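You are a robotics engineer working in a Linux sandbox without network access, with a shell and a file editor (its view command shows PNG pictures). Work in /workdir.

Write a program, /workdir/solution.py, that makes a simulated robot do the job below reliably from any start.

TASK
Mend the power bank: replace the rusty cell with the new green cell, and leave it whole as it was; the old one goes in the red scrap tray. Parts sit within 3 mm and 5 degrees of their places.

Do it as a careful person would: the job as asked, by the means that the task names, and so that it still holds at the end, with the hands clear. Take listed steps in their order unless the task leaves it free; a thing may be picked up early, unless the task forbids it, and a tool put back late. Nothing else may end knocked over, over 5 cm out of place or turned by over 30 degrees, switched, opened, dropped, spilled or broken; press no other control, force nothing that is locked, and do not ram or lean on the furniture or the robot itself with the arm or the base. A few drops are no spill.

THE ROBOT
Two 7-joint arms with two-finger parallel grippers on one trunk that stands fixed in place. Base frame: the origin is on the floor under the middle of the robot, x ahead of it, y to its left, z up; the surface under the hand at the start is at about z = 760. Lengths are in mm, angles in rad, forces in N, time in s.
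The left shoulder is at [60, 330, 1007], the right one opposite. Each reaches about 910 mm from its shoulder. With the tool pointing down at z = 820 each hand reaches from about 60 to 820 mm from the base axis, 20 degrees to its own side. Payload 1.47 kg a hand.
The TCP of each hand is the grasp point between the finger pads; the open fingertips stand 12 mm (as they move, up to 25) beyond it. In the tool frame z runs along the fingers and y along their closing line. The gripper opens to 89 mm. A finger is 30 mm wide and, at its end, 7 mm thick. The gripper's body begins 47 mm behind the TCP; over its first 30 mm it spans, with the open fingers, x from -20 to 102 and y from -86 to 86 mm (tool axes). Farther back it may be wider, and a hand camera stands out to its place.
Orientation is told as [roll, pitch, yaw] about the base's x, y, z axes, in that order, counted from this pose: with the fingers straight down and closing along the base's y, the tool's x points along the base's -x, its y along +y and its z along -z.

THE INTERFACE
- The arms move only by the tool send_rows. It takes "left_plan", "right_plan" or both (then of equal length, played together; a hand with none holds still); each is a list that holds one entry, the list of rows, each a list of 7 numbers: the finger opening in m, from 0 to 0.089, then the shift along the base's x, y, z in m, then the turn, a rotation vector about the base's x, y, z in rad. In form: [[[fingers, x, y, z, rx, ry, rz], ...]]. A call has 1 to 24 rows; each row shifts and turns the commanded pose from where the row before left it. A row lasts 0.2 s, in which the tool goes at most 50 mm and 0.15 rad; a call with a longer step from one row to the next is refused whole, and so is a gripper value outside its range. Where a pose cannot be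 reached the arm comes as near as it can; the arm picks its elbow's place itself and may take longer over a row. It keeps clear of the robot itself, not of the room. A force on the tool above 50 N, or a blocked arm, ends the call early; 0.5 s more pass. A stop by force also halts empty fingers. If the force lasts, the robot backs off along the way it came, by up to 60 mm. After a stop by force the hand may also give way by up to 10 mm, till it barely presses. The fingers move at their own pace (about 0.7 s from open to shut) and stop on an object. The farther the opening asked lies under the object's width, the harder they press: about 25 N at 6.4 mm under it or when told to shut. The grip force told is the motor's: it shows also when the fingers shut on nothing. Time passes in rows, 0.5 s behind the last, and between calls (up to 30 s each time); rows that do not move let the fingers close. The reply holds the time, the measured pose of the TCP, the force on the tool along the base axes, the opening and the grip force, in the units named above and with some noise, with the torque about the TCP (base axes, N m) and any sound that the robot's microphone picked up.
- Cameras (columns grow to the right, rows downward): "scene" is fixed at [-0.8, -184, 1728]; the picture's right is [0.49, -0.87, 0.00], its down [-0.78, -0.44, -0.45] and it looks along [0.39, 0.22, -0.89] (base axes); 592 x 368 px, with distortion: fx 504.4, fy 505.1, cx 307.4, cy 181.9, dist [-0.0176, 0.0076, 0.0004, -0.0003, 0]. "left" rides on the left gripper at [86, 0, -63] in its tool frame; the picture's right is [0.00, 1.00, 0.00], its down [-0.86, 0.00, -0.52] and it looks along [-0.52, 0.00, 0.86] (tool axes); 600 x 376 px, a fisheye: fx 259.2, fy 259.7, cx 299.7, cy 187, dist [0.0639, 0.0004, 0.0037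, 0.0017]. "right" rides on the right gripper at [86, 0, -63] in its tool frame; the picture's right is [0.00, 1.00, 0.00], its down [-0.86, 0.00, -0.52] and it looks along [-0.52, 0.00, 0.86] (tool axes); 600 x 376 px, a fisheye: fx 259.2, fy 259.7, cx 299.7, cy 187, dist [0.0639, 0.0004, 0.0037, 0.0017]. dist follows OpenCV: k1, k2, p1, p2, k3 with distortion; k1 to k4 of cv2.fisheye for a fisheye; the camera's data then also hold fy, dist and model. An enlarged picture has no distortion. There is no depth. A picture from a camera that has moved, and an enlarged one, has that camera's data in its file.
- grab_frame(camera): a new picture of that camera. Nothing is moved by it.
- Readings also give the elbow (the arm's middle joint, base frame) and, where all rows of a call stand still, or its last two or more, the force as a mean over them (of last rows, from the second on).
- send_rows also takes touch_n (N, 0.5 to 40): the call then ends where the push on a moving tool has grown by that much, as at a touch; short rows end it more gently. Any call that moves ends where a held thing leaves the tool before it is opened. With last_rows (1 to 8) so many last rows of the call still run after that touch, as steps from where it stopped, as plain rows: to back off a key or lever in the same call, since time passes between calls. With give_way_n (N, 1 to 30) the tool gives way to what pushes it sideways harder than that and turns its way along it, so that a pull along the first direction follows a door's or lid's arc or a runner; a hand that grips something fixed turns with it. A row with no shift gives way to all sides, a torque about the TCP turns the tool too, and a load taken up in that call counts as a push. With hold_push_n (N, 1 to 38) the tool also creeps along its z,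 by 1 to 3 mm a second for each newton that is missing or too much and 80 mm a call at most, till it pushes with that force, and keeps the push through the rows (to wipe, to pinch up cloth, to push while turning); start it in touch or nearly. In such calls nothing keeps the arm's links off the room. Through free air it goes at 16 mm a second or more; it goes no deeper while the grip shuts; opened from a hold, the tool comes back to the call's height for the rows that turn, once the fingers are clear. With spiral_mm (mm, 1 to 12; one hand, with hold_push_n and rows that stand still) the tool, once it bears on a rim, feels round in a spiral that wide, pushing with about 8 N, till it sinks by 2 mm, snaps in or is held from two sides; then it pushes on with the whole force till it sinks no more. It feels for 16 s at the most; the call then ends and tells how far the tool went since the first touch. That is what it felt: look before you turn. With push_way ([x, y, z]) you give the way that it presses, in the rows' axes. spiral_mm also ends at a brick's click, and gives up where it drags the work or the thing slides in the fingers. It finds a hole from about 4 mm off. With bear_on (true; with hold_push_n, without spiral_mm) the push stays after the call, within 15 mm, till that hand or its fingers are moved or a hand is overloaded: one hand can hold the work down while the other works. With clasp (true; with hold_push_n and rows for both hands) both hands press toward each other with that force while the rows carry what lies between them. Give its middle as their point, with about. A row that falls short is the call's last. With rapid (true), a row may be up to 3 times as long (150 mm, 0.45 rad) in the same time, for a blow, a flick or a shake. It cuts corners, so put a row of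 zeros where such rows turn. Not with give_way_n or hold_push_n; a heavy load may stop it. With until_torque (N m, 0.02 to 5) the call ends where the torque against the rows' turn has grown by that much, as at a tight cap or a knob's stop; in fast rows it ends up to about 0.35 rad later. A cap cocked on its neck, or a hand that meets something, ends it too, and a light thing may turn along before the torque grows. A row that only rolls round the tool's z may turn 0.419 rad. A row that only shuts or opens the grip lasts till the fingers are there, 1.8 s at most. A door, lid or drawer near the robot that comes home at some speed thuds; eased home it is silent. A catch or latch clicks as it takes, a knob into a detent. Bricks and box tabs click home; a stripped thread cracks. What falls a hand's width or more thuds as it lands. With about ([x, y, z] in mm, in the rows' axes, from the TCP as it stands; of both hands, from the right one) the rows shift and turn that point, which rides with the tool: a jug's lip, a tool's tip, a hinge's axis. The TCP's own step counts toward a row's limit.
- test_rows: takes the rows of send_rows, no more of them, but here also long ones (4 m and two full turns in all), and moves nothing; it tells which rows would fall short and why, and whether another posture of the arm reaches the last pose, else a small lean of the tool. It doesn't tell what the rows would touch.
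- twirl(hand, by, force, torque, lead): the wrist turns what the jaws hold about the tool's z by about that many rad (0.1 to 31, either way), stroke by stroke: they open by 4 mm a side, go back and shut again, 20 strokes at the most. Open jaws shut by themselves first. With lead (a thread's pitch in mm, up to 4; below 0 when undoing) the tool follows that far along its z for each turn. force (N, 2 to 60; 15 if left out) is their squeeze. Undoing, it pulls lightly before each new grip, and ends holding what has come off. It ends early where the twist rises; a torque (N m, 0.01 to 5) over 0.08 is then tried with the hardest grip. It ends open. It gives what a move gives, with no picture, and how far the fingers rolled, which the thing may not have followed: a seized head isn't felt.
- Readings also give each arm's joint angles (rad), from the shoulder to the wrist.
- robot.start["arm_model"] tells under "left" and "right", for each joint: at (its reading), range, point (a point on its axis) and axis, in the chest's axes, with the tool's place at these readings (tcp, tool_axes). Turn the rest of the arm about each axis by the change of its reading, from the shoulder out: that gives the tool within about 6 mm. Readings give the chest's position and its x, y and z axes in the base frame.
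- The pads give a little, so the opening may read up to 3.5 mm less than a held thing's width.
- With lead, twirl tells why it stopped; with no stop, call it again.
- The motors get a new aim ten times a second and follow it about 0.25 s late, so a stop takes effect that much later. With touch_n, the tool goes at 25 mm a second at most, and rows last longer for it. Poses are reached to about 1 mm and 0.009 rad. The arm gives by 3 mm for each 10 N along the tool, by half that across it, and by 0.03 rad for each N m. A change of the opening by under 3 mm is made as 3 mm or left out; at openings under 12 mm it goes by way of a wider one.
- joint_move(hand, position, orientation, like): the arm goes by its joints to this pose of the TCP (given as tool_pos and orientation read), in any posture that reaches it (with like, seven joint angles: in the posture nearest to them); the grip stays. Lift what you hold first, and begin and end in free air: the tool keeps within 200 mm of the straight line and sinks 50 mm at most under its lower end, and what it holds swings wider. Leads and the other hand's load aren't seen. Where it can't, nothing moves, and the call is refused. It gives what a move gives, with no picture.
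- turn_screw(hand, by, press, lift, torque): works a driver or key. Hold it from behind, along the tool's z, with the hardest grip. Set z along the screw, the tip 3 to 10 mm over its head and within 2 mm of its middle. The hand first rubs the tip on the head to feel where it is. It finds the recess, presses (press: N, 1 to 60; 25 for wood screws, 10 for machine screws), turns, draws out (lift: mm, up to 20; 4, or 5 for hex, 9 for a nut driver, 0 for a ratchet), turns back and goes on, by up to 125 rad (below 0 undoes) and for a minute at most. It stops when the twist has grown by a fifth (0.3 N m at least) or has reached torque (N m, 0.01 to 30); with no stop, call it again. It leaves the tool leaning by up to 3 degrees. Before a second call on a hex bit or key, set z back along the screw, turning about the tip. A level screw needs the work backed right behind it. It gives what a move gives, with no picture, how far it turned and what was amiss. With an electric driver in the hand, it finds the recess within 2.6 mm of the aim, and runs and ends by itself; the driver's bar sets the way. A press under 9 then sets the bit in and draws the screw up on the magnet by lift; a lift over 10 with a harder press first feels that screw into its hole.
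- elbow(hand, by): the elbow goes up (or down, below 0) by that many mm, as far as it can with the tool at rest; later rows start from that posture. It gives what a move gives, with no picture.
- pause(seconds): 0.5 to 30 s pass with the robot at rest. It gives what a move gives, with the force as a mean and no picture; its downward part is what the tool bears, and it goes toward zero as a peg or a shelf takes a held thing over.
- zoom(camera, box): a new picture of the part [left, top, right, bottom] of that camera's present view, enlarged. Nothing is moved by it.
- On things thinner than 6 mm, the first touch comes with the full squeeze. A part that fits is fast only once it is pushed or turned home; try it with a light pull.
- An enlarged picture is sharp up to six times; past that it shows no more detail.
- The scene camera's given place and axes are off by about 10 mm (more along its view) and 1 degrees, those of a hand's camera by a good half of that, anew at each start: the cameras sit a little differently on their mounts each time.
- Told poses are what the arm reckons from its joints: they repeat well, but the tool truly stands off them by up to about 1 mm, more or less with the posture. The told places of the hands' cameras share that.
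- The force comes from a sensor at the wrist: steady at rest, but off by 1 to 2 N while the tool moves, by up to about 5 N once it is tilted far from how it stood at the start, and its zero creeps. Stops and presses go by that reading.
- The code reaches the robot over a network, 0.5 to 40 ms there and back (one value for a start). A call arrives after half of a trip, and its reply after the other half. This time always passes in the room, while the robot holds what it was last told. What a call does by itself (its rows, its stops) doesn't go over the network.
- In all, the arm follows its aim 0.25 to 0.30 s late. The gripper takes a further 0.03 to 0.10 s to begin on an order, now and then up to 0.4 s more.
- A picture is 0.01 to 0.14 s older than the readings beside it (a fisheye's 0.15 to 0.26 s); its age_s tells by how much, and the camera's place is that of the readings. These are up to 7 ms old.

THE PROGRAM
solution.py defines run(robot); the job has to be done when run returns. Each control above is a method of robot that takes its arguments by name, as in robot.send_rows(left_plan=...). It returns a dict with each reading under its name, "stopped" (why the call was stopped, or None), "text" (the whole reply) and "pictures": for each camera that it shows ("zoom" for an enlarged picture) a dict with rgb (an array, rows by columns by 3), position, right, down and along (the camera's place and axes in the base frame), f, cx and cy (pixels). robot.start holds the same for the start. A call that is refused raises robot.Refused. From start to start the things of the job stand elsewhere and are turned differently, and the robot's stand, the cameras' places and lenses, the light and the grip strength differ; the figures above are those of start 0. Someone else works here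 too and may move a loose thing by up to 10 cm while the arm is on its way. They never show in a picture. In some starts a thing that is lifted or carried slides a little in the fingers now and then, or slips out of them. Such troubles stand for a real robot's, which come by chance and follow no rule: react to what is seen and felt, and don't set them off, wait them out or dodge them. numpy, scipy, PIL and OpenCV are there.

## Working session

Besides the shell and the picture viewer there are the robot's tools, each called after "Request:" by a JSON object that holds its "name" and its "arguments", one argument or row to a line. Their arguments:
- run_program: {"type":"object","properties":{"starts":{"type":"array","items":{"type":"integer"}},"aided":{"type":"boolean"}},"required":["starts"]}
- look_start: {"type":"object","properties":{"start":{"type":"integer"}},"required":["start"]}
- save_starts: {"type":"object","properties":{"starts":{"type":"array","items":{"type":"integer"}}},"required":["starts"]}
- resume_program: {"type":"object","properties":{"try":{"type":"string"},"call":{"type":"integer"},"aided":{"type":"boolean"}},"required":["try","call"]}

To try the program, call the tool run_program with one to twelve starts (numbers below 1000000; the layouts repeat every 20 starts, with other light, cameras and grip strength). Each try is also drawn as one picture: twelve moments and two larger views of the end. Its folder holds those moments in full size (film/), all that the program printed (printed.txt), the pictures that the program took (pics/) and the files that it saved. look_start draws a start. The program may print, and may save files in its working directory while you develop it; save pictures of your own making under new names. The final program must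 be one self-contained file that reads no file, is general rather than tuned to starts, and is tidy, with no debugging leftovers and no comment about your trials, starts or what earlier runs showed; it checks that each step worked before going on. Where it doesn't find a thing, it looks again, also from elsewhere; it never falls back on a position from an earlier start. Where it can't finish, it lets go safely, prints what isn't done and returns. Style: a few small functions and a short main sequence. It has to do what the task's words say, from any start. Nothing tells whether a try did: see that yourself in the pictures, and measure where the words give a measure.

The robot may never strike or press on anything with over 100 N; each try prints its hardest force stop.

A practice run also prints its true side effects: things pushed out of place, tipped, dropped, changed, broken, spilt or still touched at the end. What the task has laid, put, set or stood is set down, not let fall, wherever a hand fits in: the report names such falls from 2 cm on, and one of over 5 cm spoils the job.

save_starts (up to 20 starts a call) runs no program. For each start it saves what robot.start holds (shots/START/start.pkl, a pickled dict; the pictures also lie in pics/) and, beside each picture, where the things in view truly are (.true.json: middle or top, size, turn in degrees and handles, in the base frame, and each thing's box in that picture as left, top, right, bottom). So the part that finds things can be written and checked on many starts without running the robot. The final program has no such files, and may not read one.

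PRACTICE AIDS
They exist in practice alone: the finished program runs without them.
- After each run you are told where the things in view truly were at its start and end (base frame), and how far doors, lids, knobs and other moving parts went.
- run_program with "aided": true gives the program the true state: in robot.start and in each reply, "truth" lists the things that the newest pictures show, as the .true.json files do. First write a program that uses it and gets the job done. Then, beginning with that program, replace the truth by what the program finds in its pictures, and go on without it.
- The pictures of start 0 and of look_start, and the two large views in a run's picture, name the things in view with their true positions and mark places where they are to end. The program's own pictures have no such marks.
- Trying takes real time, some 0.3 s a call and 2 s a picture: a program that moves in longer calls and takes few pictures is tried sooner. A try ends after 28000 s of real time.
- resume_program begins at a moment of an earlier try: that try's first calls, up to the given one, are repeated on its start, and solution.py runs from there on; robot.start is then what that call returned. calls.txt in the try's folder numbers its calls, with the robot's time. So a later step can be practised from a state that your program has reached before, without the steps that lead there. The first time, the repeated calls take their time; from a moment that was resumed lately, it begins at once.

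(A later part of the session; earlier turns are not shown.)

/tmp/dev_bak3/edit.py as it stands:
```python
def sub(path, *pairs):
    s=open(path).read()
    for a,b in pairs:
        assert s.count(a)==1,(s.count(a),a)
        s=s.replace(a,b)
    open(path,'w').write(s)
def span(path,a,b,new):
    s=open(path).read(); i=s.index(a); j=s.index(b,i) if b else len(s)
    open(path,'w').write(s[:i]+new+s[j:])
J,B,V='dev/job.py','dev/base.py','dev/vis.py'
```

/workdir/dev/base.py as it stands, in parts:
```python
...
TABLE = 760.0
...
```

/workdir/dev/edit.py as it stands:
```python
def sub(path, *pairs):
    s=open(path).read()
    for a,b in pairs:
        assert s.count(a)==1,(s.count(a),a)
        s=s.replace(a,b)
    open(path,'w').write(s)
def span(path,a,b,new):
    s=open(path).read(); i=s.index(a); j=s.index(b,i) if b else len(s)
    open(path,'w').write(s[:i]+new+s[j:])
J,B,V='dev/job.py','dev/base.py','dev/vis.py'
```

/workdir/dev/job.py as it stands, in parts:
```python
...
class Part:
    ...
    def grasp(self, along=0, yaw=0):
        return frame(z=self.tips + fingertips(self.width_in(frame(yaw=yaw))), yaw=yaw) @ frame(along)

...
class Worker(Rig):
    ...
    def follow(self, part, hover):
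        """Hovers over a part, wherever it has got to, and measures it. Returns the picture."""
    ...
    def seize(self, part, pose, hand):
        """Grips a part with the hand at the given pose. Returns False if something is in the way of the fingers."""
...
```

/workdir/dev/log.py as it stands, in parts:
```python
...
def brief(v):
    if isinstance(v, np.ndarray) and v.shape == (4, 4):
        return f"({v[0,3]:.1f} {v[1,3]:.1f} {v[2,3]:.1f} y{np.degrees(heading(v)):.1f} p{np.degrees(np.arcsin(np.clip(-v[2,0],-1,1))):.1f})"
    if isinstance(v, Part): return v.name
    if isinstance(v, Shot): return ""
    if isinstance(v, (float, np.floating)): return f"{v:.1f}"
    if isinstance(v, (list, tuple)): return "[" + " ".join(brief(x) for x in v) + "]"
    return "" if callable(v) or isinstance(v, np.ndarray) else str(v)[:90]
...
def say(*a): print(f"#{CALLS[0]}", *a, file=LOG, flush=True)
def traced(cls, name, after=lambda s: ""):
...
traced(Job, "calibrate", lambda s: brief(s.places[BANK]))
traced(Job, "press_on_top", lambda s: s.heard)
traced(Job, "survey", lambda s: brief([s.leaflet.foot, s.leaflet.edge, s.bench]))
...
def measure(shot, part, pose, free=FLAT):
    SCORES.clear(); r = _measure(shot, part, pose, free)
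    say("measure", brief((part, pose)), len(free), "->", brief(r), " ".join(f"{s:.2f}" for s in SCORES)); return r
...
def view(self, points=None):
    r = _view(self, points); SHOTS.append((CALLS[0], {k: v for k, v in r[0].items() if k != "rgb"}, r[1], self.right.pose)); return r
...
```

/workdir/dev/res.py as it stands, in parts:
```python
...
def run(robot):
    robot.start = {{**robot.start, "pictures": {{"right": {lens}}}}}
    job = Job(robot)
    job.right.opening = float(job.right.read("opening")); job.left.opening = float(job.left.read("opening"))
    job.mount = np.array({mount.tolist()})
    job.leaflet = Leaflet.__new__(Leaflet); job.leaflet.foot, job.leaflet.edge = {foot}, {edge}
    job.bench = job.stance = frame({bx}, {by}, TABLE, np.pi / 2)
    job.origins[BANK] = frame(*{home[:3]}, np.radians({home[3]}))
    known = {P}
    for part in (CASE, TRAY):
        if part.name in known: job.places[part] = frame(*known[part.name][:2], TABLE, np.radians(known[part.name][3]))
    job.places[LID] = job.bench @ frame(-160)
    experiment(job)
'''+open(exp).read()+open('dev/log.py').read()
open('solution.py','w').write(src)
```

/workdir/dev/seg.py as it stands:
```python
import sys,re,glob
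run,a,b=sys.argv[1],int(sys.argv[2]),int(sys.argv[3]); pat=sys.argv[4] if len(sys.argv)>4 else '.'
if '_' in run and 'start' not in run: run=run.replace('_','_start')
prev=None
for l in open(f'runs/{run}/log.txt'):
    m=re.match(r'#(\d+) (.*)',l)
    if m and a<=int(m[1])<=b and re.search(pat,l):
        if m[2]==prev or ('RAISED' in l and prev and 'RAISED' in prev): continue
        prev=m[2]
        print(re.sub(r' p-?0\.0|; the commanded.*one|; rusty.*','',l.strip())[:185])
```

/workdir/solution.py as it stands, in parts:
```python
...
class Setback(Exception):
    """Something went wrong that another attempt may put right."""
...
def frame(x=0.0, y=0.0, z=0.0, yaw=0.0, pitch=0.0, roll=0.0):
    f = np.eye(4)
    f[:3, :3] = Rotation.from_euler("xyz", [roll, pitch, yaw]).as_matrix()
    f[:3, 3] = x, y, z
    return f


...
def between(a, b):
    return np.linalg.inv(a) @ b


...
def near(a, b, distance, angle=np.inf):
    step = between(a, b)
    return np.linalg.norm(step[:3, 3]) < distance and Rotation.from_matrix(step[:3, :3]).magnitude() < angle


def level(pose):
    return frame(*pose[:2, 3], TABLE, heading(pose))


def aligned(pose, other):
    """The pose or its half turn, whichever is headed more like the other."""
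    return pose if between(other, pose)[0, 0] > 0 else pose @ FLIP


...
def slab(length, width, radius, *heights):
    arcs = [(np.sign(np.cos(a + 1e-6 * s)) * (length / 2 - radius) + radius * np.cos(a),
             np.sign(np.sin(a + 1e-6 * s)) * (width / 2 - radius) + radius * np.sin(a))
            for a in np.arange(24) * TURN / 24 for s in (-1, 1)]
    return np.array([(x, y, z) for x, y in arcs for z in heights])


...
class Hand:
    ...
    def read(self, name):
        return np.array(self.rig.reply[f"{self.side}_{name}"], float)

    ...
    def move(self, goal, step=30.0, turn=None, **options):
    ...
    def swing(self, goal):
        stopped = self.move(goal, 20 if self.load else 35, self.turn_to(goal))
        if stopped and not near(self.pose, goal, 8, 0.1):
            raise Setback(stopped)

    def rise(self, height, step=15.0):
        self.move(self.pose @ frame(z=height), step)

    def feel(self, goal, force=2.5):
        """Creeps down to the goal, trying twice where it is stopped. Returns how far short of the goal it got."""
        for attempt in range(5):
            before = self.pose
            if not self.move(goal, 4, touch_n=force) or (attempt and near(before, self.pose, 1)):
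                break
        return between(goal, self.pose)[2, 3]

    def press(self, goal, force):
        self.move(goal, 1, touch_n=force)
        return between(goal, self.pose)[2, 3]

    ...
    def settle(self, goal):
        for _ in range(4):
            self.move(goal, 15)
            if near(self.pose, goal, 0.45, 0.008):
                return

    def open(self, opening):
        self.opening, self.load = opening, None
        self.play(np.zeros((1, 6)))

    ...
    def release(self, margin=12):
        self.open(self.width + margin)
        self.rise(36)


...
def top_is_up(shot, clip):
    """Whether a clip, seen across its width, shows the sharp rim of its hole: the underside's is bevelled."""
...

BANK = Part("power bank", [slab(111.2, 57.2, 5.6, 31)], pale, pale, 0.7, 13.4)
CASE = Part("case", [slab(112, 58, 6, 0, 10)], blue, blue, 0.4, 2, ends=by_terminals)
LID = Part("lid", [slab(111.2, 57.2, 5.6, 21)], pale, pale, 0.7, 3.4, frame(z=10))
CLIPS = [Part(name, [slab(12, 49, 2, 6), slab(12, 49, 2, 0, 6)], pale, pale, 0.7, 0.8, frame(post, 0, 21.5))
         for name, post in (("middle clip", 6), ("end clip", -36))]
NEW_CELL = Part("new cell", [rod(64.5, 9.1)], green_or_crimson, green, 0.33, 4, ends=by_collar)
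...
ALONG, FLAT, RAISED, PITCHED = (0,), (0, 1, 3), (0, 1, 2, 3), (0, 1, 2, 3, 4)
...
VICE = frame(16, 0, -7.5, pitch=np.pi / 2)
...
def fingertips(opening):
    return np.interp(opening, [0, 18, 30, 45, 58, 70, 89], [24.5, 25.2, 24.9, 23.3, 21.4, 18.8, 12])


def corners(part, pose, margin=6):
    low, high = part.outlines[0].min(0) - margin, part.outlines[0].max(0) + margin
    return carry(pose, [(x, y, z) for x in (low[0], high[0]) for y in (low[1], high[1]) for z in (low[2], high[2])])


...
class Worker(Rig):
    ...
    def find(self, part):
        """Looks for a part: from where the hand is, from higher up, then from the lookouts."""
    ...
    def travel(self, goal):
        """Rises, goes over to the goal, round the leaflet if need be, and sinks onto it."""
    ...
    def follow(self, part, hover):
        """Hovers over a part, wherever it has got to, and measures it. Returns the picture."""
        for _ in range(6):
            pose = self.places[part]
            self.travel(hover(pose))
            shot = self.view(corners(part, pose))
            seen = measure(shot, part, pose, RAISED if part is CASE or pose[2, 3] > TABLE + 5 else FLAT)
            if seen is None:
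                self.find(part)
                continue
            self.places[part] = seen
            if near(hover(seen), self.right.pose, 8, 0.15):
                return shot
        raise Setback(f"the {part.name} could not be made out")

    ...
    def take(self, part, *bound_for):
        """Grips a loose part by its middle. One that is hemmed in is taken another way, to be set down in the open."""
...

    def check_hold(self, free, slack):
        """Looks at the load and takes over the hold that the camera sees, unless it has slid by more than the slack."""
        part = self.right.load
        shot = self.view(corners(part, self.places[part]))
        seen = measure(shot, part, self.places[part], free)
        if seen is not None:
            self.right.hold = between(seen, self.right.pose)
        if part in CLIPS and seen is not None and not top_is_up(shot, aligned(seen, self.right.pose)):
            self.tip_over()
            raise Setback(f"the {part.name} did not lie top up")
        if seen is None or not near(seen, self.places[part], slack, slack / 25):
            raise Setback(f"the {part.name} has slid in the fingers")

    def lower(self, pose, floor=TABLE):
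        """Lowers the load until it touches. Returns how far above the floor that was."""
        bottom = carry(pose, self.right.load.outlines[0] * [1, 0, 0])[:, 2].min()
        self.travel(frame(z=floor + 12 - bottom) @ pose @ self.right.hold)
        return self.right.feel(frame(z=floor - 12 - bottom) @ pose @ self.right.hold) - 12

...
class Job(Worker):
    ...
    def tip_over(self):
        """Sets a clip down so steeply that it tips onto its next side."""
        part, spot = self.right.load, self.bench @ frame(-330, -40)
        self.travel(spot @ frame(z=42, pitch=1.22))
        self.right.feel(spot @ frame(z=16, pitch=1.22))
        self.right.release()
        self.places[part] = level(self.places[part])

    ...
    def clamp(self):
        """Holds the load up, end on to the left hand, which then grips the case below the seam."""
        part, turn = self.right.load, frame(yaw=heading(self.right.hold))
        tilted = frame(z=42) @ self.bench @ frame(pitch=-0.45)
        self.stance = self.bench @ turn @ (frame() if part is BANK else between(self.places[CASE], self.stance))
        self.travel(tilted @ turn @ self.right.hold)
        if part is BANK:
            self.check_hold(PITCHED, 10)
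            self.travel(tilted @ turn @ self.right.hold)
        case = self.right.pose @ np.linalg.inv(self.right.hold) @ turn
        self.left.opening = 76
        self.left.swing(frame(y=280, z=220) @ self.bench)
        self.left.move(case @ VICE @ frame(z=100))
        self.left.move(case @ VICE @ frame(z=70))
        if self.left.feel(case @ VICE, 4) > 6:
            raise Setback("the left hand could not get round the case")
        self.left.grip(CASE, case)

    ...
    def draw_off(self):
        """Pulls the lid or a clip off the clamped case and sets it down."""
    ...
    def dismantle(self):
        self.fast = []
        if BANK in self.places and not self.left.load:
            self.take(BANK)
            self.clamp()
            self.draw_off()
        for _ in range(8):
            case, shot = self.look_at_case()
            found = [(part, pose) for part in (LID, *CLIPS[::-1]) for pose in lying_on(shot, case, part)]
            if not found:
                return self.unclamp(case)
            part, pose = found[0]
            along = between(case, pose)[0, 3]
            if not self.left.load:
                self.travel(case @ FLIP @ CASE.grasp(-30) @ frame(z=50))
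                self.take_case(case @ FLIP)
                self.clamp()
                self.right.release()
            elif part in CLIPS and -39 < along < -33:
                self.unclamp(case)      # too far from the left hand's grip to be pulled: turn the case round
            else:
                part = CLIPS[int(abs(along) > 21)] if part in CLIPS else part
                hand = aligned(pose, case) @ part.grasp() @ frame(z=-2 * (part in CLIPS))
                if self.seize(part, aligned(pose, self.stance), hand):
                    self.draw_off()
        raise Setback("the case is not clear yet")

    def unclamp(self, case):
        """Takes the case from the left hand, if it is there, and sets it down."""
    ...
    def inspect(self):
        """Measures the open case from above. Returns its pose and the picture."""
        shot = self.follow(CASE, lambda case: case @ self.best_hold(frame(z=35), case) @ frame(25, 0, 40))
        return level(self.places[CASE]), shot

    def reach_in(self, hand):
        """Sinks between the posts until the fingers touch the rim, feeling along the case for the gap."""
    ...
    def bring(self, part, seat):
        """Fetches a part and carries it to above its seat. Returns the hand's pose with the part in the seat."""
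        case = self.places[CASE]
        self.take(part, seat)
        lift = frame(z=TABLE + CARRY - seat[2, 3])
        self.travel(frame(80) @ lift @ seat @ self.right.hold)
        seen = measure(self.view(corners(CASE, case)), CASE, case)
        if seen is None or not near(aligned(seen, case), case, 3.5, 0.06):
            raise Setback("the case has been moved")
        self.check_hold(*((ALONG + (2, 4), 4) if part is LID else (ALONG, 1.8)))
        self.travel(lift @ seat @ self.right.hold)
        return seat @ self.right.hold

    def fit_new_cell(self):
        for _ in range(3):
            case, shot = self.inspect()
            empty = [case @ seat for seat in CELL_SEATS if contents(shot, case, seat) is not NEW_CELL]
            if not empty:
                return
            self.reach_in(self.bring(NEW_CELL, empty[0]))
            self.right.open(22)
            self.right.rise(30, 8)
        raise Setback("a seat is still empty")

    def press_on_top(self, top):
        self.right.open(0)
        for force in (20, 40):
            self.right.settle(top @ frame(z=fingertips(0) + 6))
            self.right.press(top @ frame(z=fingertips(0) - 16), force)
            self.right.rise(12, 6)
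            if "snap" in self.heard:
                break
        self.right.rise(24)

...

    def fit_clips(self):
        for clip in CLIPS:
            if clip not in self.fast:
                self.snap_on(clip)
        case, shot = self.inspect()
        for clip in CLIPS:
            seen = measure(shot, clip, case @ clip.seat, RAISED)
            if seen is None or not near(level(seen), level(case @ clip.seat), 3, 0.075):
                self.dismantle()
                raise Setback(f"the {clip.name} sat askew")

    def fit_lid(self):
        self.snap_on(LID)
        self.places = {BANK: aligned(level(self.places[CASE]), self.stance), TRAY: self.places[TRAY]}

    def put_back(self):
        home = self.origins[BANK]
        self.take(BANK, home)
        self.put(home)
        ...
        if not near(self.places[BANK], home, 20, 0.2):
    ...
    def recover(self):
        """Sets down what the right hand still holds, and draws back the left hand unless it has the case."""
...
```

```bash
cd /workdir && cat > /tmp/e3.py <<'E'
exec(open('dev/edit.py').read())
sub(J,('[slab(111.2, 57.2, 5.6, 31)]','[slab(111.2, 57.2, 5.6, 30.3)]'),('[slab(111.2, 57.2, 5.6, 21)]','[slab(111.2, 57.2, 5.6, 20.3)]'),
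('''        for _ in range(6):
            pose = self.places[part]
''','''        for _ in range(6):
            pose = self.places[part] if part in self.places else self.find(part)
'''))
span(J,'    def check_hold','    def lower','''    def check_hold(self):
        """Looks at the load and takes over the hold that the camera sees, unless it has slid too far."""
        part = self.right.load
        free, slack = (PITCHED, 10) if part is BANK else ((0, 2, 4), 11) if part is LID else (ALONG, 1.8)
        shot = self.view(corners(part, self.places[part]))
        seen = measure(shot, part, self.places[part], free)
        if seen is None or not near(seen, self.places[part], slack, 0.3):
            raise Setback(f"the {part.name} has slid in the fingers")
        self.right.hold, self.places[part] = between(seen, self.right.pose), seen
        return shot

''')
span(J,'        self.travel(tilted @ turn @ self.right.hold)\n        if part is BANK','        if self.left.feel','''        self.travel(tilted @ turn @ self.right.hold)
        self.left.opening = 76
        self.left.swing(frame(y=280, z=220) @ self.bench)
        self.left.move(tilted @ VICE @ frame(z=100))
        if part is BANK:
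            self.check_hold()
            self.travel(tilted @ turn @ self.right.hold)
        case = self.places[part] @ turn
        self.left.move(case @ VICE @ frame(z=70))
''')
sub(J,('''        if BANK in self.places and not self.left.load:
            self.take(BANK)
            self.clamp()
            self.draw_off()
''','''        if BANK in self.places and "pop" not in self.heard:
            self.unclamp(self.places.get(CASE))
            self.take(BANK)
            self.clamp()
            self.draw_off()
        self.places.pop(BANK, None)
'''),
('''        self.travel(frame(80) @ lift @ seat @ self.right.hold)
        seen = measure(self.view(corners(CASE, case)), CASE, case)
        if seen is None or not near(aligned(seen, case), case, 3.5, 0.06):
            raise Setback("the case has been moved")
        self.check_hold(*((ALONG + (2, 4), 4) if part is LID else (ALONG, 1.8)))
        self.travel(lift @ seat @ self.right.hold)
        return seat @ self.right.hold
''','''        self.travel(frame(90) @ lift @ seat @ self.right.hold)
        seen = measure(self.view(corners(CASE, case)), CASE, case, RAISED)
        if seen is None or not near(level(aligned(seen, case)), level(case), 3.5, 0.06):
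            raise Setback("the case has been moved")
        shot = self.check_hold()
        if part in CLIPS and not top_is_up(shot, aligned(self.places[part], self.right.pose)):
            self.tip_over()
            raise Setback(f"the {part.name} did not lie top up")
        self.travel(lift @ seat @ self.right.hold)
'''),
('''        """Fetches a part and carries it to above its seat. Returns the hand's pose with the part in the seat."""''','''        """Fetches a part and carries it to above its seat."""'''),
('''            self.reach_in(self.bring(NEW_CELL, empty[0]))
''','''            self.bring(NEW_CELL, empty[0])
            self.reach_in(empty[0] @ self.right.hold)
'''))
span(J,'    def press_on_top','    def fit_clips','''    def offer(self, case):
        """Lays a clip or the lid on its seat, feeling round for the place where it sinks in."""
        part = self.right.load
        for x, y in ((-0.4, 0), (-1.6, 0), (0.8, 0), (-0.4, 1.2), (-0.4, -1.2)):
            seat = aligned(case @ frame(x, y) @ part.seat, self.stance)
            if self.right.feel(seat @ frame(z=9) @ self.right.hold) < 2:
                self.right.settle(seat @ frame(z=9) @ self.right.hold)
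                self.right.press(seat @ frame(z=-3) @ self.right.hold, 3)
            if between(seat, self.places[part])[2, 3] > 3.4:
                self.check_hold()
            if between(seat, self.places[part])[2, 3] <= 3.4:
                return self.right.release()
            self.right.rise(12)
        raise Setback(f"the {part.name} does not find its seat")

    def press_home(self, part):
        """Presses on a part with shut fingers, slanting inward by as much as the arm gives outward."""
        top = level(aligned(self.places[part], self.right.pose)) @ frame(z=part.seat[2, 3] + part.outlines[0][0, 2])
        self.right.open(0)
        for force in (32, 40):
            self.right.settle(frame(2, 0, fingertips(0) + 6) @ top)
            self.right.press(frame(-7, 0, fingertips(0) - 16) @ top, force)
            self.right.rise(12, 6)
            if "snap" in self.heard:
                return self.right.rise(24)
        raise Setback(f"the {part.name} did not snap home")

    def snap_on(self, part):
        """Fits a clip or the lid, the way round that it was."""
        case, self.heard = self.inspect()[0], ""
        self.bring(part, aligned(case @ part.seat, self.stance))
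        self.offer(case)
        self.press_home(part)
        self.fast.append(part)

''')
sub('dev/log.py',('traced(Job, "press_on_top"','traced(Job, "offer"); traced(Job, "tip_over")\ntraced(Job, "press_home"'))
E
python3 /tmp/e3.py && cat > dev/x4.py <<'E'
def experiment(job):
    clip = CLIPS[0]; job.places[clip] = job.bench @ frame(-200, -95)
    job.inspect()
    job.take(clip); job.tip_over()
    for _ in range(7):
        try:
            job.snap_on(clip); break
        except Setback as e:
            say("SETBACK", e); job.recover()
    job.fit_clips(); job.fit_lid(); job.put_back()
E
python3 dev/res.py 025_8 186 dev/x4.py && sed -i 's/^    job.leaflet = Leaflet.__new__/    job.mount = frame(z=-0.7) @ job.mount\n    job.places[CLIPS[1]] = frame(579, -465, TABLE, np.pi \/ 2)\n&/' solution.py && python3 -c "import ast;ast.parse(open('/workdir/solution.py').read())"
```

```text
(no output)
```

Request:
{"name": "resume_program", "arguments": {
  "try": "025_start8",
  "call": 186,
  "aided": true
}}

```text
start 8: the program ran to its end; ended at 422 s after 152 calls; force stops 0; side effects: none; picture: runs/029_start8/film.png
truly, at the start (base frame, mm): power bank case middle [533.0, -227.0, 773.0], turned -81.0 degrees; green cell middle [457.0, -116.0, 769.0], turned -29.0 degrees; power bank lid middle [533.0, -227.0, 780.0], turned -81.0 degrees; red scrap tray top [454.0, 129.0, 764.0], turned -90.0 degrees; cell rest middle [439.0, -23.0, 766.0], turned -81.0 degrees; leaflet middle [645.0, 109.0, 893.0], turned -89.0 degrees; red scrap tray middle [454.0, 129.0, 772.0], turned -90.0 degrees; warming plate middle [835.0, 50.0, 794.0], turned 90.0 degrees
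truly, at the end (base frame, mm): power bank case middle [533.0, -227.0, 773.0], turned -81.0 degrees; power bank lid middle [533.0, -227.0, 780.0], turned -82.0 degrees; rusty cell middle [454.0, 116.0, 773.0], turned -90.0 degrees; red scrap tray top [455.0, 130.0, 764.0], turned -90.0 degrees; cell rest middle [439.0, -23.0, 766.0], turned -81.0 degrees; suction cup middle [800.0, -210.0, 781.0], turned 90.0 degrees; leaflet middle [645.0, 109.0, 893.0], turned -89.0 degrees; red scrap tray middle [455.0, 130.0, 772.0], turned -90.0 degrees; warming plate middle [835.0, 50.0, 794.0], turned 90.0 degrees
truly, parts that move: screwdriver swivel cap turns from 0 (shut) to 360 (open) degrees: -0 at the start, -0 to -0 on the way, -0 at the end
```

```bash
cd /workdir && python3 dev/seg.py 029_8 0 600 'SETB|reply|truth|Error|tip_over|press |feel.*p69|middle clip .*\] [13] ' | sed 's/green[^;]*; //g; s/truth case[^;]*; //; s/measure \[.*\] \([0-9]\) ->/m\1/; s/press \[.*) \([0-9]*\)\]/press \1/; s/ op.*//' | cut -c1-130 | awk '{k=$0; sub(/^#[0-9]+ /,"",k)} !seen[k]++' | head -70
```

```text
#3 clip [579 -465 763] -90/0; lid [484 -504 770] -90/0
#7 clip [579 -465 763] -90/0; clip [579 -545 763] -90/0; lid [484 -504 770] -90/0
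#7 m3 (578.3 -544.8 760.0 y90.2) 1.00 1.00 1.00 1.00
#20 feel [(523.5 -674.5 776.0 y90.0 p69.9)] -> 7.1 r(522.6 -674.6 796.9 y89.9 p69.7) F[-0.3 -0.3  1.2]
#22 tip_over [] -> None
#26 clip [579 -465 763] -90/0; lid [484 -503 770] -90/0
#30 clip [579 -465 763] -90/0; clip [527 -662 763] -86/0; lid [484 -503 770] -90/0
#30 m3 None 0.00 0.00 0.00 0.00
#32 m3 (579.4 -467.0 760.0 y90.0) 1.00 1.00 0.53 0.53
#32 m3 (526.9 -662.8 760.0 y93.2) 1.00 1.00 0.57 0.57
#32 m3 None 0.56 0.54 0.00 0.48
#32 m3 None 0.55 0.54 0.30 0.48
#32 m3 None 0.29 0.35 0.00 0.60
#32 m3 None 0.29 0.47 0.36 0.35
#37 m3 (526.7 -662.1 760.0 y93.2) 1.00 1.00 1.00 1.00
#49 clip [579 -465 763] -90/0; clip [575 -351 803] -90/1; lid [484 -503 770] -90/0
#51 m1 (574.8 -350.8 799.9 y89.2 p-0.2) 0.71 0.71 0.89 0.89
#58 press 3 -> 4.5 r(485.3 -350.3 806.5 y89.2 p-0.1) F[0.2 0.  0.7]
#63 reply 324.6 ['heard: snap'] [485.1, -351.1, 811.9]
#63 press 32 -> 15.9 r(485.1 -351.1 811.9 y89.1 p-0.3) F[-1.9 -0.8 31.3]
#69 clip [579 -465 763] -90/0; clip [479 -351 785] -91/0; lid [484 -503 770] -90/0
#85 clip [570 -309 803] -91/1; clip [479 -351 785] -91/0; lid [484 -503 770] -90/0
#91 press 3 -> 5.0 r(479.7 -308.1 806.9 y88.8) F[0.1 0.2 0.6]
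#96 reply 361.8 ['heard: snap'] [478.8, -308.5, 811.9]
#96 press 32 -> 15.9 r(478.8 -308.5 811.9 y88.7) F[-1.   0.   3.8]
#102 clip [479 -308 785] -91/0; clip [479 -350 785] -91/0; lid [484 -503 770] -90/0
#118 clip [479 -308 785] -91/0; clip [479 -350 785] -91/0; lid [568 -345 810] -91/0
#120 clip [479 -308 785] -91/0; clip [479 -350 785] -91/0; lid [569 -345 810] -91/0
#124 press 3 -> 4.8 r(478.5 -343.3 796.6 y89.0 p-0.1) F[ 0.  -0.1  0.7]
#129 reply 399.5 ['heard: snap'] [478.3, -343.8, 814.9]
#129 press 32 -> 16.1 r(478.3 -343.8 814.9 y88.9 p-0.1) F[-1.1 -0.1  4.4]
#134 clip [479 -307 785] -91/0; clip [478 -349 785] -91/0; lid [478 -343 780] -91/0
#152 clip [527 -192 785] -81/0; clip [534 -233 785] -81/0; lid [533 -227 780] -82/0
```

```bash
cd /workdir && cat > /tmp/e4.py <<'E'
exec(open('dev/edit.py').read())
sub(J,('frame(-7, 0, fingertips(0) - 16)','frame(-10, 0, fingertips(0) - 24)'))
E
python3 /tmp/e4.py; cat > dev/x4.py <<'E'
def experiment(job):
    clip = CLIPS[0]; job.places[clip] = job.bench @ frame(-200, -95); job.mount = frame(z=-0.7) @ job.mount
    job.places[CLIPS[1]] = frame(579, -465, TABLE, np.pi / 2)
    for lean, along, pitch in [(0, -9, 68), (0, -9, 68), (0, -9, 68), (0, -9, 68), (0, -9, 72), (0, -9, 72), (0, -9, 72), (-7, -9, 63), (-7, -9, 63), (-7, -9, 63), (-7, -9, 63), (0, 0, 66), (0, 0, 66), (0, 0, 66)]:
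        try:
            job.right.opening = 70
            shot = job.follow(clip, lambda pose: aligned(pose, job.bench) @ clip.grasp() @ frame(z=42))
            pose = aligned(job.places[clip], job.bench)
            t = min([t for t in job.reply["truth"] if "clip" in t["name"]], key=lambda t: np.linalg.norm(t["centre"] - pose[:3, 3]))
            say("TRY now", t["centre"], t["yaw"], t["tilt"], "top", top_is_up(shot, pose), "seen", brief(pose), "next", lean, along, pitch)
            hand = pose @ frame(along - 15, 0, 0.4) @ frame(pitch=np.radians(lean)) @ frame(15, 0, fingertips(49))
            job.seize(clip, pose, hand)
            job.right.hold = between(pose, job.right.pose)
            spot = job.bench @ frame(-330, -40)
            job.travel(spot @ frame(z=46, pitch=np.radians(pitch)))
            job.right.feel(spot @ frame(z=16, pitch=np.radians(pitch)))
            say("TRY   held at", job.right.pose[2, 3] - TABLE, brief(job.places[clip]))
            job.right.release()
            job.places[clip] = level(job.places[clip])
        except Setback as e:
            say("TRY SETBACK", e); job.recover()
E
python3 dev/res.py 025_8 186 dev/x4.py
```

```text
(no output)
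```

Request:
{"name": "resume_program", "arguments": {
  "try": "025_start8",
  "call": 186,
  "aided": true
}}

```text
start 8: the program ran to its end; ended at 708 s after 351 calls; force stops 0; side effects: none; picture: runs/030_start8/film.png
truly, at the start (base frame, mm): power bank case middle [533.0, -227.0, 773.0], turned -81.0 degrees; green cell middle [457.0, -116.0, 769.0], turned -29.0 degrees; power bank lid middle [533.0, -227.0, 780.0], turned -81.0 degrees; red scrap tray top [454.0, 129.0, 764.0], turned -90.0 degrees; cell rest middle [439.0, -23.0, 766.0], turned -81.0 degrees; leaflet middle [645.0, 109.0, 893.0], turned -89.0 degrees; red scrap tray middle [454.0, 129.0, 772.0], turned -90.0 degrees; warming plate middle [835.0, 50.0, 794.0], turned 90.0 degrees
truly, at the end (base frame, mm): power bank case middle [486.0, -345.0, 773.0], turned -91.0 degrees; green cell middle [472.0, -330.0, 772.0], turned -91.0 degrees; green cell middle [501.0, -331.0, 772.0], turned -91.0 degrees; power bank lid middle [475.0, -465.0, 770.0], turned -80.0 degrees; rusty cell middle [454.0, 116.0, 773.0], turned -90.0 degrees; red scrap tray top [455.0, 130.0, 764.0], turned -90.0 degrees; cell rest middle [439.0, -23.0, 766.0], turned -81.0 degrees
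truly, parts that move: screwdriver swivel cap turns from 0 (shut) to 360 (open) degrees: -0 at the start, -0 to -0 on the way, -0 at the end
```

```bash
cd /workdir && python3 dev/seg.py 030_8 0 900 'TRY|Error' | sed 's/\(\.[0-9]\)[0-9]*/\1/g; s/#[0-9]* TRY //' | cut -c1-130
```

```text
now [579.0, -545.0, 763.0] -90.0 0 top True seen (578.3 -544.7 760.0 y90.1) next 0 -9 68
  held at 33.2 (522.6 -692.4 775.7 y90.3 p68.0)
now [524.0, -693.0, 763.0] -87.0 0 top True seen (523.7 -693.0 760.0 y92.9) next 0 -9 68
  held at 32.1 (523.0 -693.5 775.5 y90.2 p67.8)
now [518.0, -688.0, 766.0] 91.0 90 top False seen (517.8 -687.7 760.0 y87.1) next 0 -9 68
  held at 31.1 (522.2 -693.7 774.0 y89.6 p67.7)
now [579.0, -465.0, 763.0] -90.0 0 top True seen (578.5 -464.3 760.0 y89.9) next 0 -9 68
  held at 31.7 (523.6 -693.3 774.7 y90.1 p67.7)
now [523.0, -695.0, 763.0] -93.0 0 top True seen (523.2 -695.2 760.0 y87.0) next 0 -9 72
  held at 37.3 (522.7 -693.6 781.3 y90.5 p71.6)
now [524.0, -697.0, 763.0] -94.0 0 top True seen (523.3 -696.9 760.0 y86.1) next 0 -9 72
  held at 37.0 (524.3 -694.4 781.0 y90.2 p71.5)
now [524.0, -677.0, 766.0] 85.0 90 top False seen (524.3 -675.9 760.0 y86.3) next 0 -9 72
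  held at 26.7 (522.4 -694.2 771.4 y89.8 p72.0)
now [524.0, -686.0, 763.0] -93.0 0 top True seen (523.4 -686.1 760.0 y88.7) next -7 -9 63
  held at 26.0 (522.5 -693.8 765.8 y90.0 p69.7)
now [523.0, -696.0, 763.0] -90.0 0 top True seen (522.8 -695.8 760.0 y89.9) next -7 -9 63
  held at 25.5 (523.9 -693.7 765.5 y90.5 p70.1)
SETBACK the middle clip is nowhere to be seen
```

```bash
cd /workdir && wc -l dev/*.py && cat dev/base.py
```

```text
  194 dev/base.py
   12 dev/e1.py
   16 dev/e2.py
   20 dev/e3.py
    8 dev/e4.py
   22 dev/e5.py
   14 dev/e6.py
   29 dev/e7.py
   31 dev/e8.py
   10 dev/e9.py
   10 dev/edit.py
   32 dev/faces.py
  586 dev/job.py
   64 dev/lib.py
   80 dev/log.py
   22 dev/m1.py
   10 dev/m2.py
   27 dev/ov.py
   10 dev/rep.py
   30 dev/res.py
   10 dev/seg.py
    7 dev/t0.py
   28 dev/t1.py
   22 dev/t2.py
   10 dev/t3.py
   12 dev/t4.py
   16 dev/t5.py
   15 dev/tcell.py
  152 dev/vis.py
   16 dev/x1.py
   12 dev/x2.py
   15 dev/x3.py
   21 dev/x4.py
 1563 total
"""Mends the power bank. The right hand looks and works; the left hand is a vice while the snap fits are pulled off.

Lengths are in mm. A pose is a 4 x 4 matrix. A part's frame lies in the middle of its underside; a hand's frame lies at
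its TCP, with z up the fingers and x away from the camera. A hold is the hand's pose in the frame of a part.
"""
from collections import namedtuple
from dataclasses import dataclass

import cv2
import numpy as np
from scipy.ndimage import gaussian_filter1d
from scipy.optimize import least_squares
from scipy.spatial import ConvexHull
from scipy.spatial.transform import Rotation

TABLE = 760.0
TURN = 2 * np.pi
FLIP = np.diag([-1.0, -1.0, 1.0, 1.0])


class Setback(Exception):
    """Something went wrong that another attempt may put right."""


# Geometry

def frame(x=0.0, y=0.0, z=0.0, yaw=0.0, pitch=0.0, roll=0.0):
    f = np.eye(4)
    f[:3, :3] = Rotation.from_euler("xyz", [roll, pitch, yaw]).as_matrix()
    f[:3, 3] = x, y, z
    return f


def carry(f, points):
    return np.asarray(points, float) @ f[:3, :3].T + f[:3, 3]


def between(a, b):
    return np.linalg.inv(a) @ b


def heading(f):
    return np.arctan2(-f[0, 1], f[1, 1])


def wrap(angle):
    return (angle + np.pi) % TURN - np.pi


def near(a, b, distance, angle=np.inf):
    step = between(a, b)
    return np.linalg.norm(step[:3, 3]) < distance and Rotation.from_matrix(step[:3, :3]).magnitude() < angle


def level(pose):
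    return frame(*pose[:2, 3], TABLE, heading(pose))


def aligned(pose, other):
    """The pose or its half turn, whichever is headed more like the other."""
    return pose if between(other, pose)[0, 0] > 0 else pose @ FLIP


def patch(pose, length, width):
    return tuple(pose[:2, 3]), (length, width), np.degrees(heading(pose))


def slab(length, width, radius, *heights):
    arcs = [(np.sign(np.cos(a + 1e-6 * s)) * (length / 2 - radius) + radius * np.cos(a),
             np.sign(np.sin(a + 1e-6 * s)) * (width / 2 - radius) + radius * np.sin(a))
            for a in np.arange(24) * TURN / 24 for s in (-1, 1)]
    return np.array([(x, y, z) for x, y in arcs for z in heights])


def rod(length, radius):
    return np.array([(s * (length / 2 - cut), r * np.cos(a), radius + r * np.sin(a)) for s in (-1, 1)
                     for cut, r in ((0, radius - 1), (1, radius)) for a in np.arange(32) * TURN / 32])


# The robot

class Hand:
    def __init__(self, rig, side):
        self.rig, self.side, self.sign = rig, side, 1 if side == "left" else -1
        self.opening, self.load, self.hold, self.width = 88.0, None, None, 0

    def read(self, name):
        return np.array(self.rig.reply[f"{self.side}_{name}"], float)

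    @property
    def pose(self):
        return frame(*self.read("tool_pos"), *self.read("orientation")[::-1])

    def from_shoulder(self, pose):
        x, y = pose[:2, 3] - [60, 330 * self.sign]
        return np.hypot(x, y), np.arctan2(y, x)

    def twist(self, pose):
        """The wrist's turn at a pose; its stop lies at 0 and at a full turn."""
        return (heading(pose) - self.from_shoulder(pose)[1]) % TURN

    def turn_to(self, goal):
        """The turn to the goal's heading that keeps off the wrist's stop."""
        now = np.pi + self.sign * self.read("joint angles")[6]
        rough = self.twist(goal) - now + self.from_shoulder(goal)[1] - self.from_shoulder(self.pose)[1]
        return rough + wrap(heading(goal) - heading(self.pose) - rough)

    def play(self, steps, **options):
        rows = [[self.opening / 1000, *map(float, step)] for step in steps]
        for first in range(0, len(rows), 24):
            plan = {f"{self.side}_plan": [rows[first:first + 24]]}
            stopped = self.rig.call("send_rows", **plan, **options)["stopped"]
            if stopped:
                return stopped
        return None

    def move(self, goal, step=30.0, turn=None, **options):
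        start = self.pose
        turn = wrap(heading(goal) - heading(start)) if turn is None else turn
        lean = [Rotation.from_matrix((frame(yaw=-heading(f)) @ f)[:3, :3]) for f in (start, goal)]
        tilt = (lean[1] * lean[0].inv()).as_rotvec()
        shift = goal[:3, 3] - start[:3, 3]
        n = int(max(np.linalg.norm(shift) / step, (abs(turn) + np.linalg.norm(tilt)) / 0.14)) + 1
        way = [Rotation.from_rotvec([0, 0, heading(start) + turn * t]) * Rotation.from_rotvec(tilt * t) * lean[0]
               for t in np.linspace(0, 1, n + 1)]
        return self.play([[*shift / n / 1000, *(b * a.inv()).as_rotvec()] for a, b in zip(way, way[1:])], **options)

    def swing(self, goal):
        stopped = self.move(goal, 20 if self.load else 35, self.turn_to(goal))
        if stopped and not near(self.pose, goal, 8, 0.1):
            raise Setback(stopped)

    def rise(self, height, step=15.0):
        self.move(self.pose @ frame(z=height), step)

    def feel(self, goal, force=2.5):
        """Creeps down to the goal, trying twice where it is stopped. Returns how far short of the goal it got."""
        for attempt in range(5):
            before = self.pose
            if not self.move(goal, 4, touch_n=force) or (attempt and near(before, self.pose, 1)):
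                break
        return between(goal, self.pose)[2, 3]

    def press(self, goal, force):
        self.move(goal, 1, touch_n=force)
        return between(goal, self.pose)[2, 3]

    def rest(self):
        self.play(np.zeros((2, 6)))

    def settle(self, goal):
        for _ in range(4):
            self.move(goal, 15)
            if near(self.pose, goal, 0.45, 0.008):
                return

    def open(self, opening):
        self.opening, self.load = opening, None
        self.play(np.zeros((1, 6)))

    def grip(self, part, pose):
        self.width = part.width_in(between(pose, self.pose))
        self.open(12 if 15 < self.width < 25 else 0)
        if abs(self.read("opening") - self.width) > 3:
            self.open(self.width + 5)
            raise Setback(f"the {part.name} is not between the fingers")
        self.load, self.hold, self.rig.places[part] = part, between(pose, self.pose), pose

    def release(self, margin=12):
        self.open(self.width + margin)
        self.rise(36)


class Rig:
    """The robot with its newest readings, the sounds that it has picked up, and where each part was last known to be."""

    def __init__(self, robot):
        self.robot, self.reply, self.heard, self.places = robot, robot.start, "", {}
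        self.right, self.left = Hand(self, "right"), Hand(self, "left")

    def call(self, control, **arguments):
        try:
            self.reply = {**self.reply, **getattr(self.robot, control)(**arguments)}
        except self.robot.Refused as refusal:
            raise Setback(f"refused: {refusal}") from refusal
        self.heard += "".join(line for line in self.reply["text"].splitlines() if line.startswith("heard"))
        for hand in (self.right, self.left):
            if hand.load:
                self.places[hand.load] = hand.pose @ np.linalg.inv(hand.hold)
                if hand.read("opening") < hand.width - 4.5:
                    part, hand.load = hand.load, None
                    self.places[part] = level(self.places[part])
                    raise Setback(f"the {part.name} slipped out of the fingers")
        return self.reply
```

```bash
cd /workdir && cat dev/vis.py
```

```text
# Pictures

Shot = namedtuple("Shot", "picture camera")


def pale(rgb):
    return (np.maximum(1.3 * rgb.min(-1) - 0.3 * rgb.max(-1), 0) / 200) ** 2


def blue(rgb):
    return 2 * (rgb[..., 2] - rgb[..., :2].max(-1)) / (rgb.max(-1) + 40)


def green(rgb):
    return 2 * (rgb[..., 1] - rgb[..., ::2].max(-1)) / (rgb.max(-1) + 40)


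def red(rgb):
    return 1.5 * (rgb[..., 0] - rgb[..., 1:].max(-1)) / (rgb.max(-1) + 40)


def rusty(rgb):
    return np.minimum(red(rgb), 3 * (rgb[..., 1] - rgb[..., 2]) / (rgb.max(-1) + 40))


def crimson(rgb):
    return red(rgb) - np.maximum(rusty(rgb), 0)


def green_or_crimson(rgb):
    return np.maximum(green(rgb), crimson(rgb)).clip(0)


def pixels(picture, rays):
    """Pixel coordinates of directions given in the camera's axes."""
    x, y, z = np.moveaxis(rays, -1, 0)
    if picture.get("model") == "fisheye":
        radius = np.hypot(x, y) + 1e-9
        angle = np.arctan2(radius, z)
        scale = angle * np.polyval([*picture["dist"][::-1], 1], angle ** 2) / radius
    else:
        scale = 1 / np.maximum(z, 1e-6)
    return np.stack([picture["f"] * x * scale + picture["cx"],
                     picture.get("fy", picture["f"]) * y * scale + picture["cy"]], -1).astype(np.float32)


def plan_view(shot, plane, xs, ys):
    """The picture redrawn on a grid in a plane, and the grid."""
    grid = np.dstack(np.meshgrid(xs, ys, [0.0], indexing="ij"))
    at = pixels(shot.picture, carry(between(shot.camera, plane), grid))
    return cv2.remap(shot.picture["rgb"].astype(np.float32), at, None, cv2.INTER_LINEAR), grid[..., :2].astype(np.float32)


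def blobs(mask, grid):
    count, labels, stats, _ = cv2.connectedComponentsWithStats(mask.astype(np.uint8))
    return [grid[labels == k] for k in sorted(range(1, count), key=lambda k: -stats[k, 4]) if stats[k, 4] > 60]


def guesses(shot, part, plane, xs, ys):
    """Rough poses of the patches that have the colour and size of a part lying on the plane."""
    size, sides = part.size, np.sort(part.size[:2])
    rgb, grid = plan_view(shot, plane @ frame(z=part.outlines[0][:, 2].mean()), xs, ys)
    strength = cv2.GaussianBlur(part.tint(rgb), (0, 0), 0.8)
    found = []
    for level in (0.25, 0.45, 0.7, 1.1, 0.12):
        for blob in blobs(strength > level, grid):
            (x, y), (a, b), angle = cv2.minAreaRect(blob)
            extra = np.sort([a, b]) - sides
            guess = plane @ frame(x, y, 0, np.radians(angle + 90 * ((a > b) != (size[0] > size[1]))))
            if np.all((extra > -0.3 * sides) & (extra < 12 + size[2])) and not any(near(guess, g, 2) for g in found):
                found.append(guess)
    return found


def tangents(shot, points, colour, reach):
    """Planes through the camera that graze a convex thing, sought within reach of where its outline should be."""
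    local = carry(np.linalg.inv(shot.camera), points)
    depth = local[:, 2].mean()
    flat = local[:, :2] / np.maximum(local[:, 2:], 1) * depth
    hull = flat[ConvexHull(flat, qhull_options="QJ").vertices]
    sides = np.roll(hull, -1, 0) - hull
    lengths = np.linalg.norm(sides, axis=1)
    walk = (np.arange(160) + 0.5) / 160 * lengths.sum()
    side = np.searchsorted(np.cumsum(lengths), walk)
    along = sides[side] / lengths[side, None]
    spots = hull[side] + along * (walk - np.cumsum(lengths)[side] + lengths[side])[:, None]
    out = along[:, ::-1] * [1, -1]
    offsets = np.linspace(-reach, reach, 121)
    blur = max(0.8 * depth / shot.picture["f"], 0.15)
    rgb, profile = shot.picture["rgb"].astype(np.float32), 0
    for slide in (-1.5 * blur, 0, 1.5 * blur):
        grid = (spots + slide * along)[:, None] + offsets[:, None] * out[:, None]
        at = pixels(shot.picture, np.dstack([grid, np.full(grid.shape[:2], depth)]))
        profile = profile + cv2.remap(rgb, at, None, cv2.INTER_LINEAR, borderMode=cv2.BORDER_REPLICATE) / 3
    sigma = blur / (reach / 60)
    fall = -gaussian_filter1d(colour(profile), sigma, order=1, mode="nearest") * sigma
    best = fall.argmax(1)
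    found = (fall.max(1) > 0.025) & (best > 0) & (best < 120)
    planes = np.c_[out, -((spots * out).sum(1) + offsets[best]) / depth][found]
    return planes / np.linalg.norm(planes, axis=1, keepdims=True)


def gaps(planes, camera, pose, outline):
    return (carry(between(camera, pose), outline) @ planes.T).max(0)


def fit(shot, outline, colour, pose, free, reaches):
    """The share of an outline that can be laid on edges in the picture, and the pose that does it."""
    def moved(values):
        change = np.zeros(6)
        change[list(free)] = values
        return pose @ frame(*change[:3], *change[3:] / 50)

    for reach in reaches:
        planes = tangents(shot, carry(pose, outline), colour, reach)
        if len(planes) < 30:
            return 0.0, pose
        best = least_squares(lambda v: np.r_[gaps(planes, shot.camera, moved(v), outline), 0.02 * v],
                             np.zeros(len(free)), loss="cauchy", f_scale=reach / 6)
        pose = moved(best.x)
    pixel = np.linalg.norm(pose[:3, 3] - shot.camera[:3, 3]) / shot.picture["f"]
    return np.sum(np.abs(best.fun[:len(planes)]) < 0.4 + pixel) / 160, pose


def by_terminals(shot, case):
    """The case's pose, headed to the end that has the red terminals."""
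    def redness(way):
        return crimson(plan_view(shot, way @ frame(z=19), [13, 21], [-14.5, 14.5])[0]).mean()
    return max(case, case @ FLIP, key=redness)


def by_collar(shot, cell):
    """A cell's pose, headed to its red end and placed by the line where the green ends."""
    xs, found = np.arange(8, 42, 0.2), []
    for way in (cell, cell @ FLIP):
        rgb = np.hstack([plan_view(shot, way @ frame(z=9.1 + 9.1 * np.cos(a)), xs, [9.1 * np.sin(a)])[0]
                         for a in np.linspace(-0.7, 0.7, 7)])
        sleeve, collar = [np.convolve(hue(rgb).clip(0, 0.4).mean(1), np.ones(20), "valid") for hue in (green, crimson)]
        match = sleeve[:-20] + collar[20:] + np.minimum(sleeve[:-20], collar[20:])
        found.append((match.max(), way @ frame((xs[match.argmax() + 20] - 23.3) * (match.max() > 12))))
    return max(found, key=lambda result: result[0])[1]


def top_is_up(shot, clip):
    """Whether a clip, seen across its width, shows the sharp rim of its hole: the underside's is bevelled."""
    grey = plan_view(shot, clip @ frame(z=6), np.arange(-1, 8, 0.05), np.linspace(-2.5, 2.5, 11))[0].min(-1).mean(1)
    slope = gaussian_filter1d(grey / grey.max(), 3, order=1, mode="nearest") * 20
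    edge = 110 + slope[110:].argmin()
    rises = slope[edge - 40:edge - 100:-1]
    return rises.max() > 0.12 and abs(2 + 0.05 * rises.argmax() - 3.4) < 0.5
```

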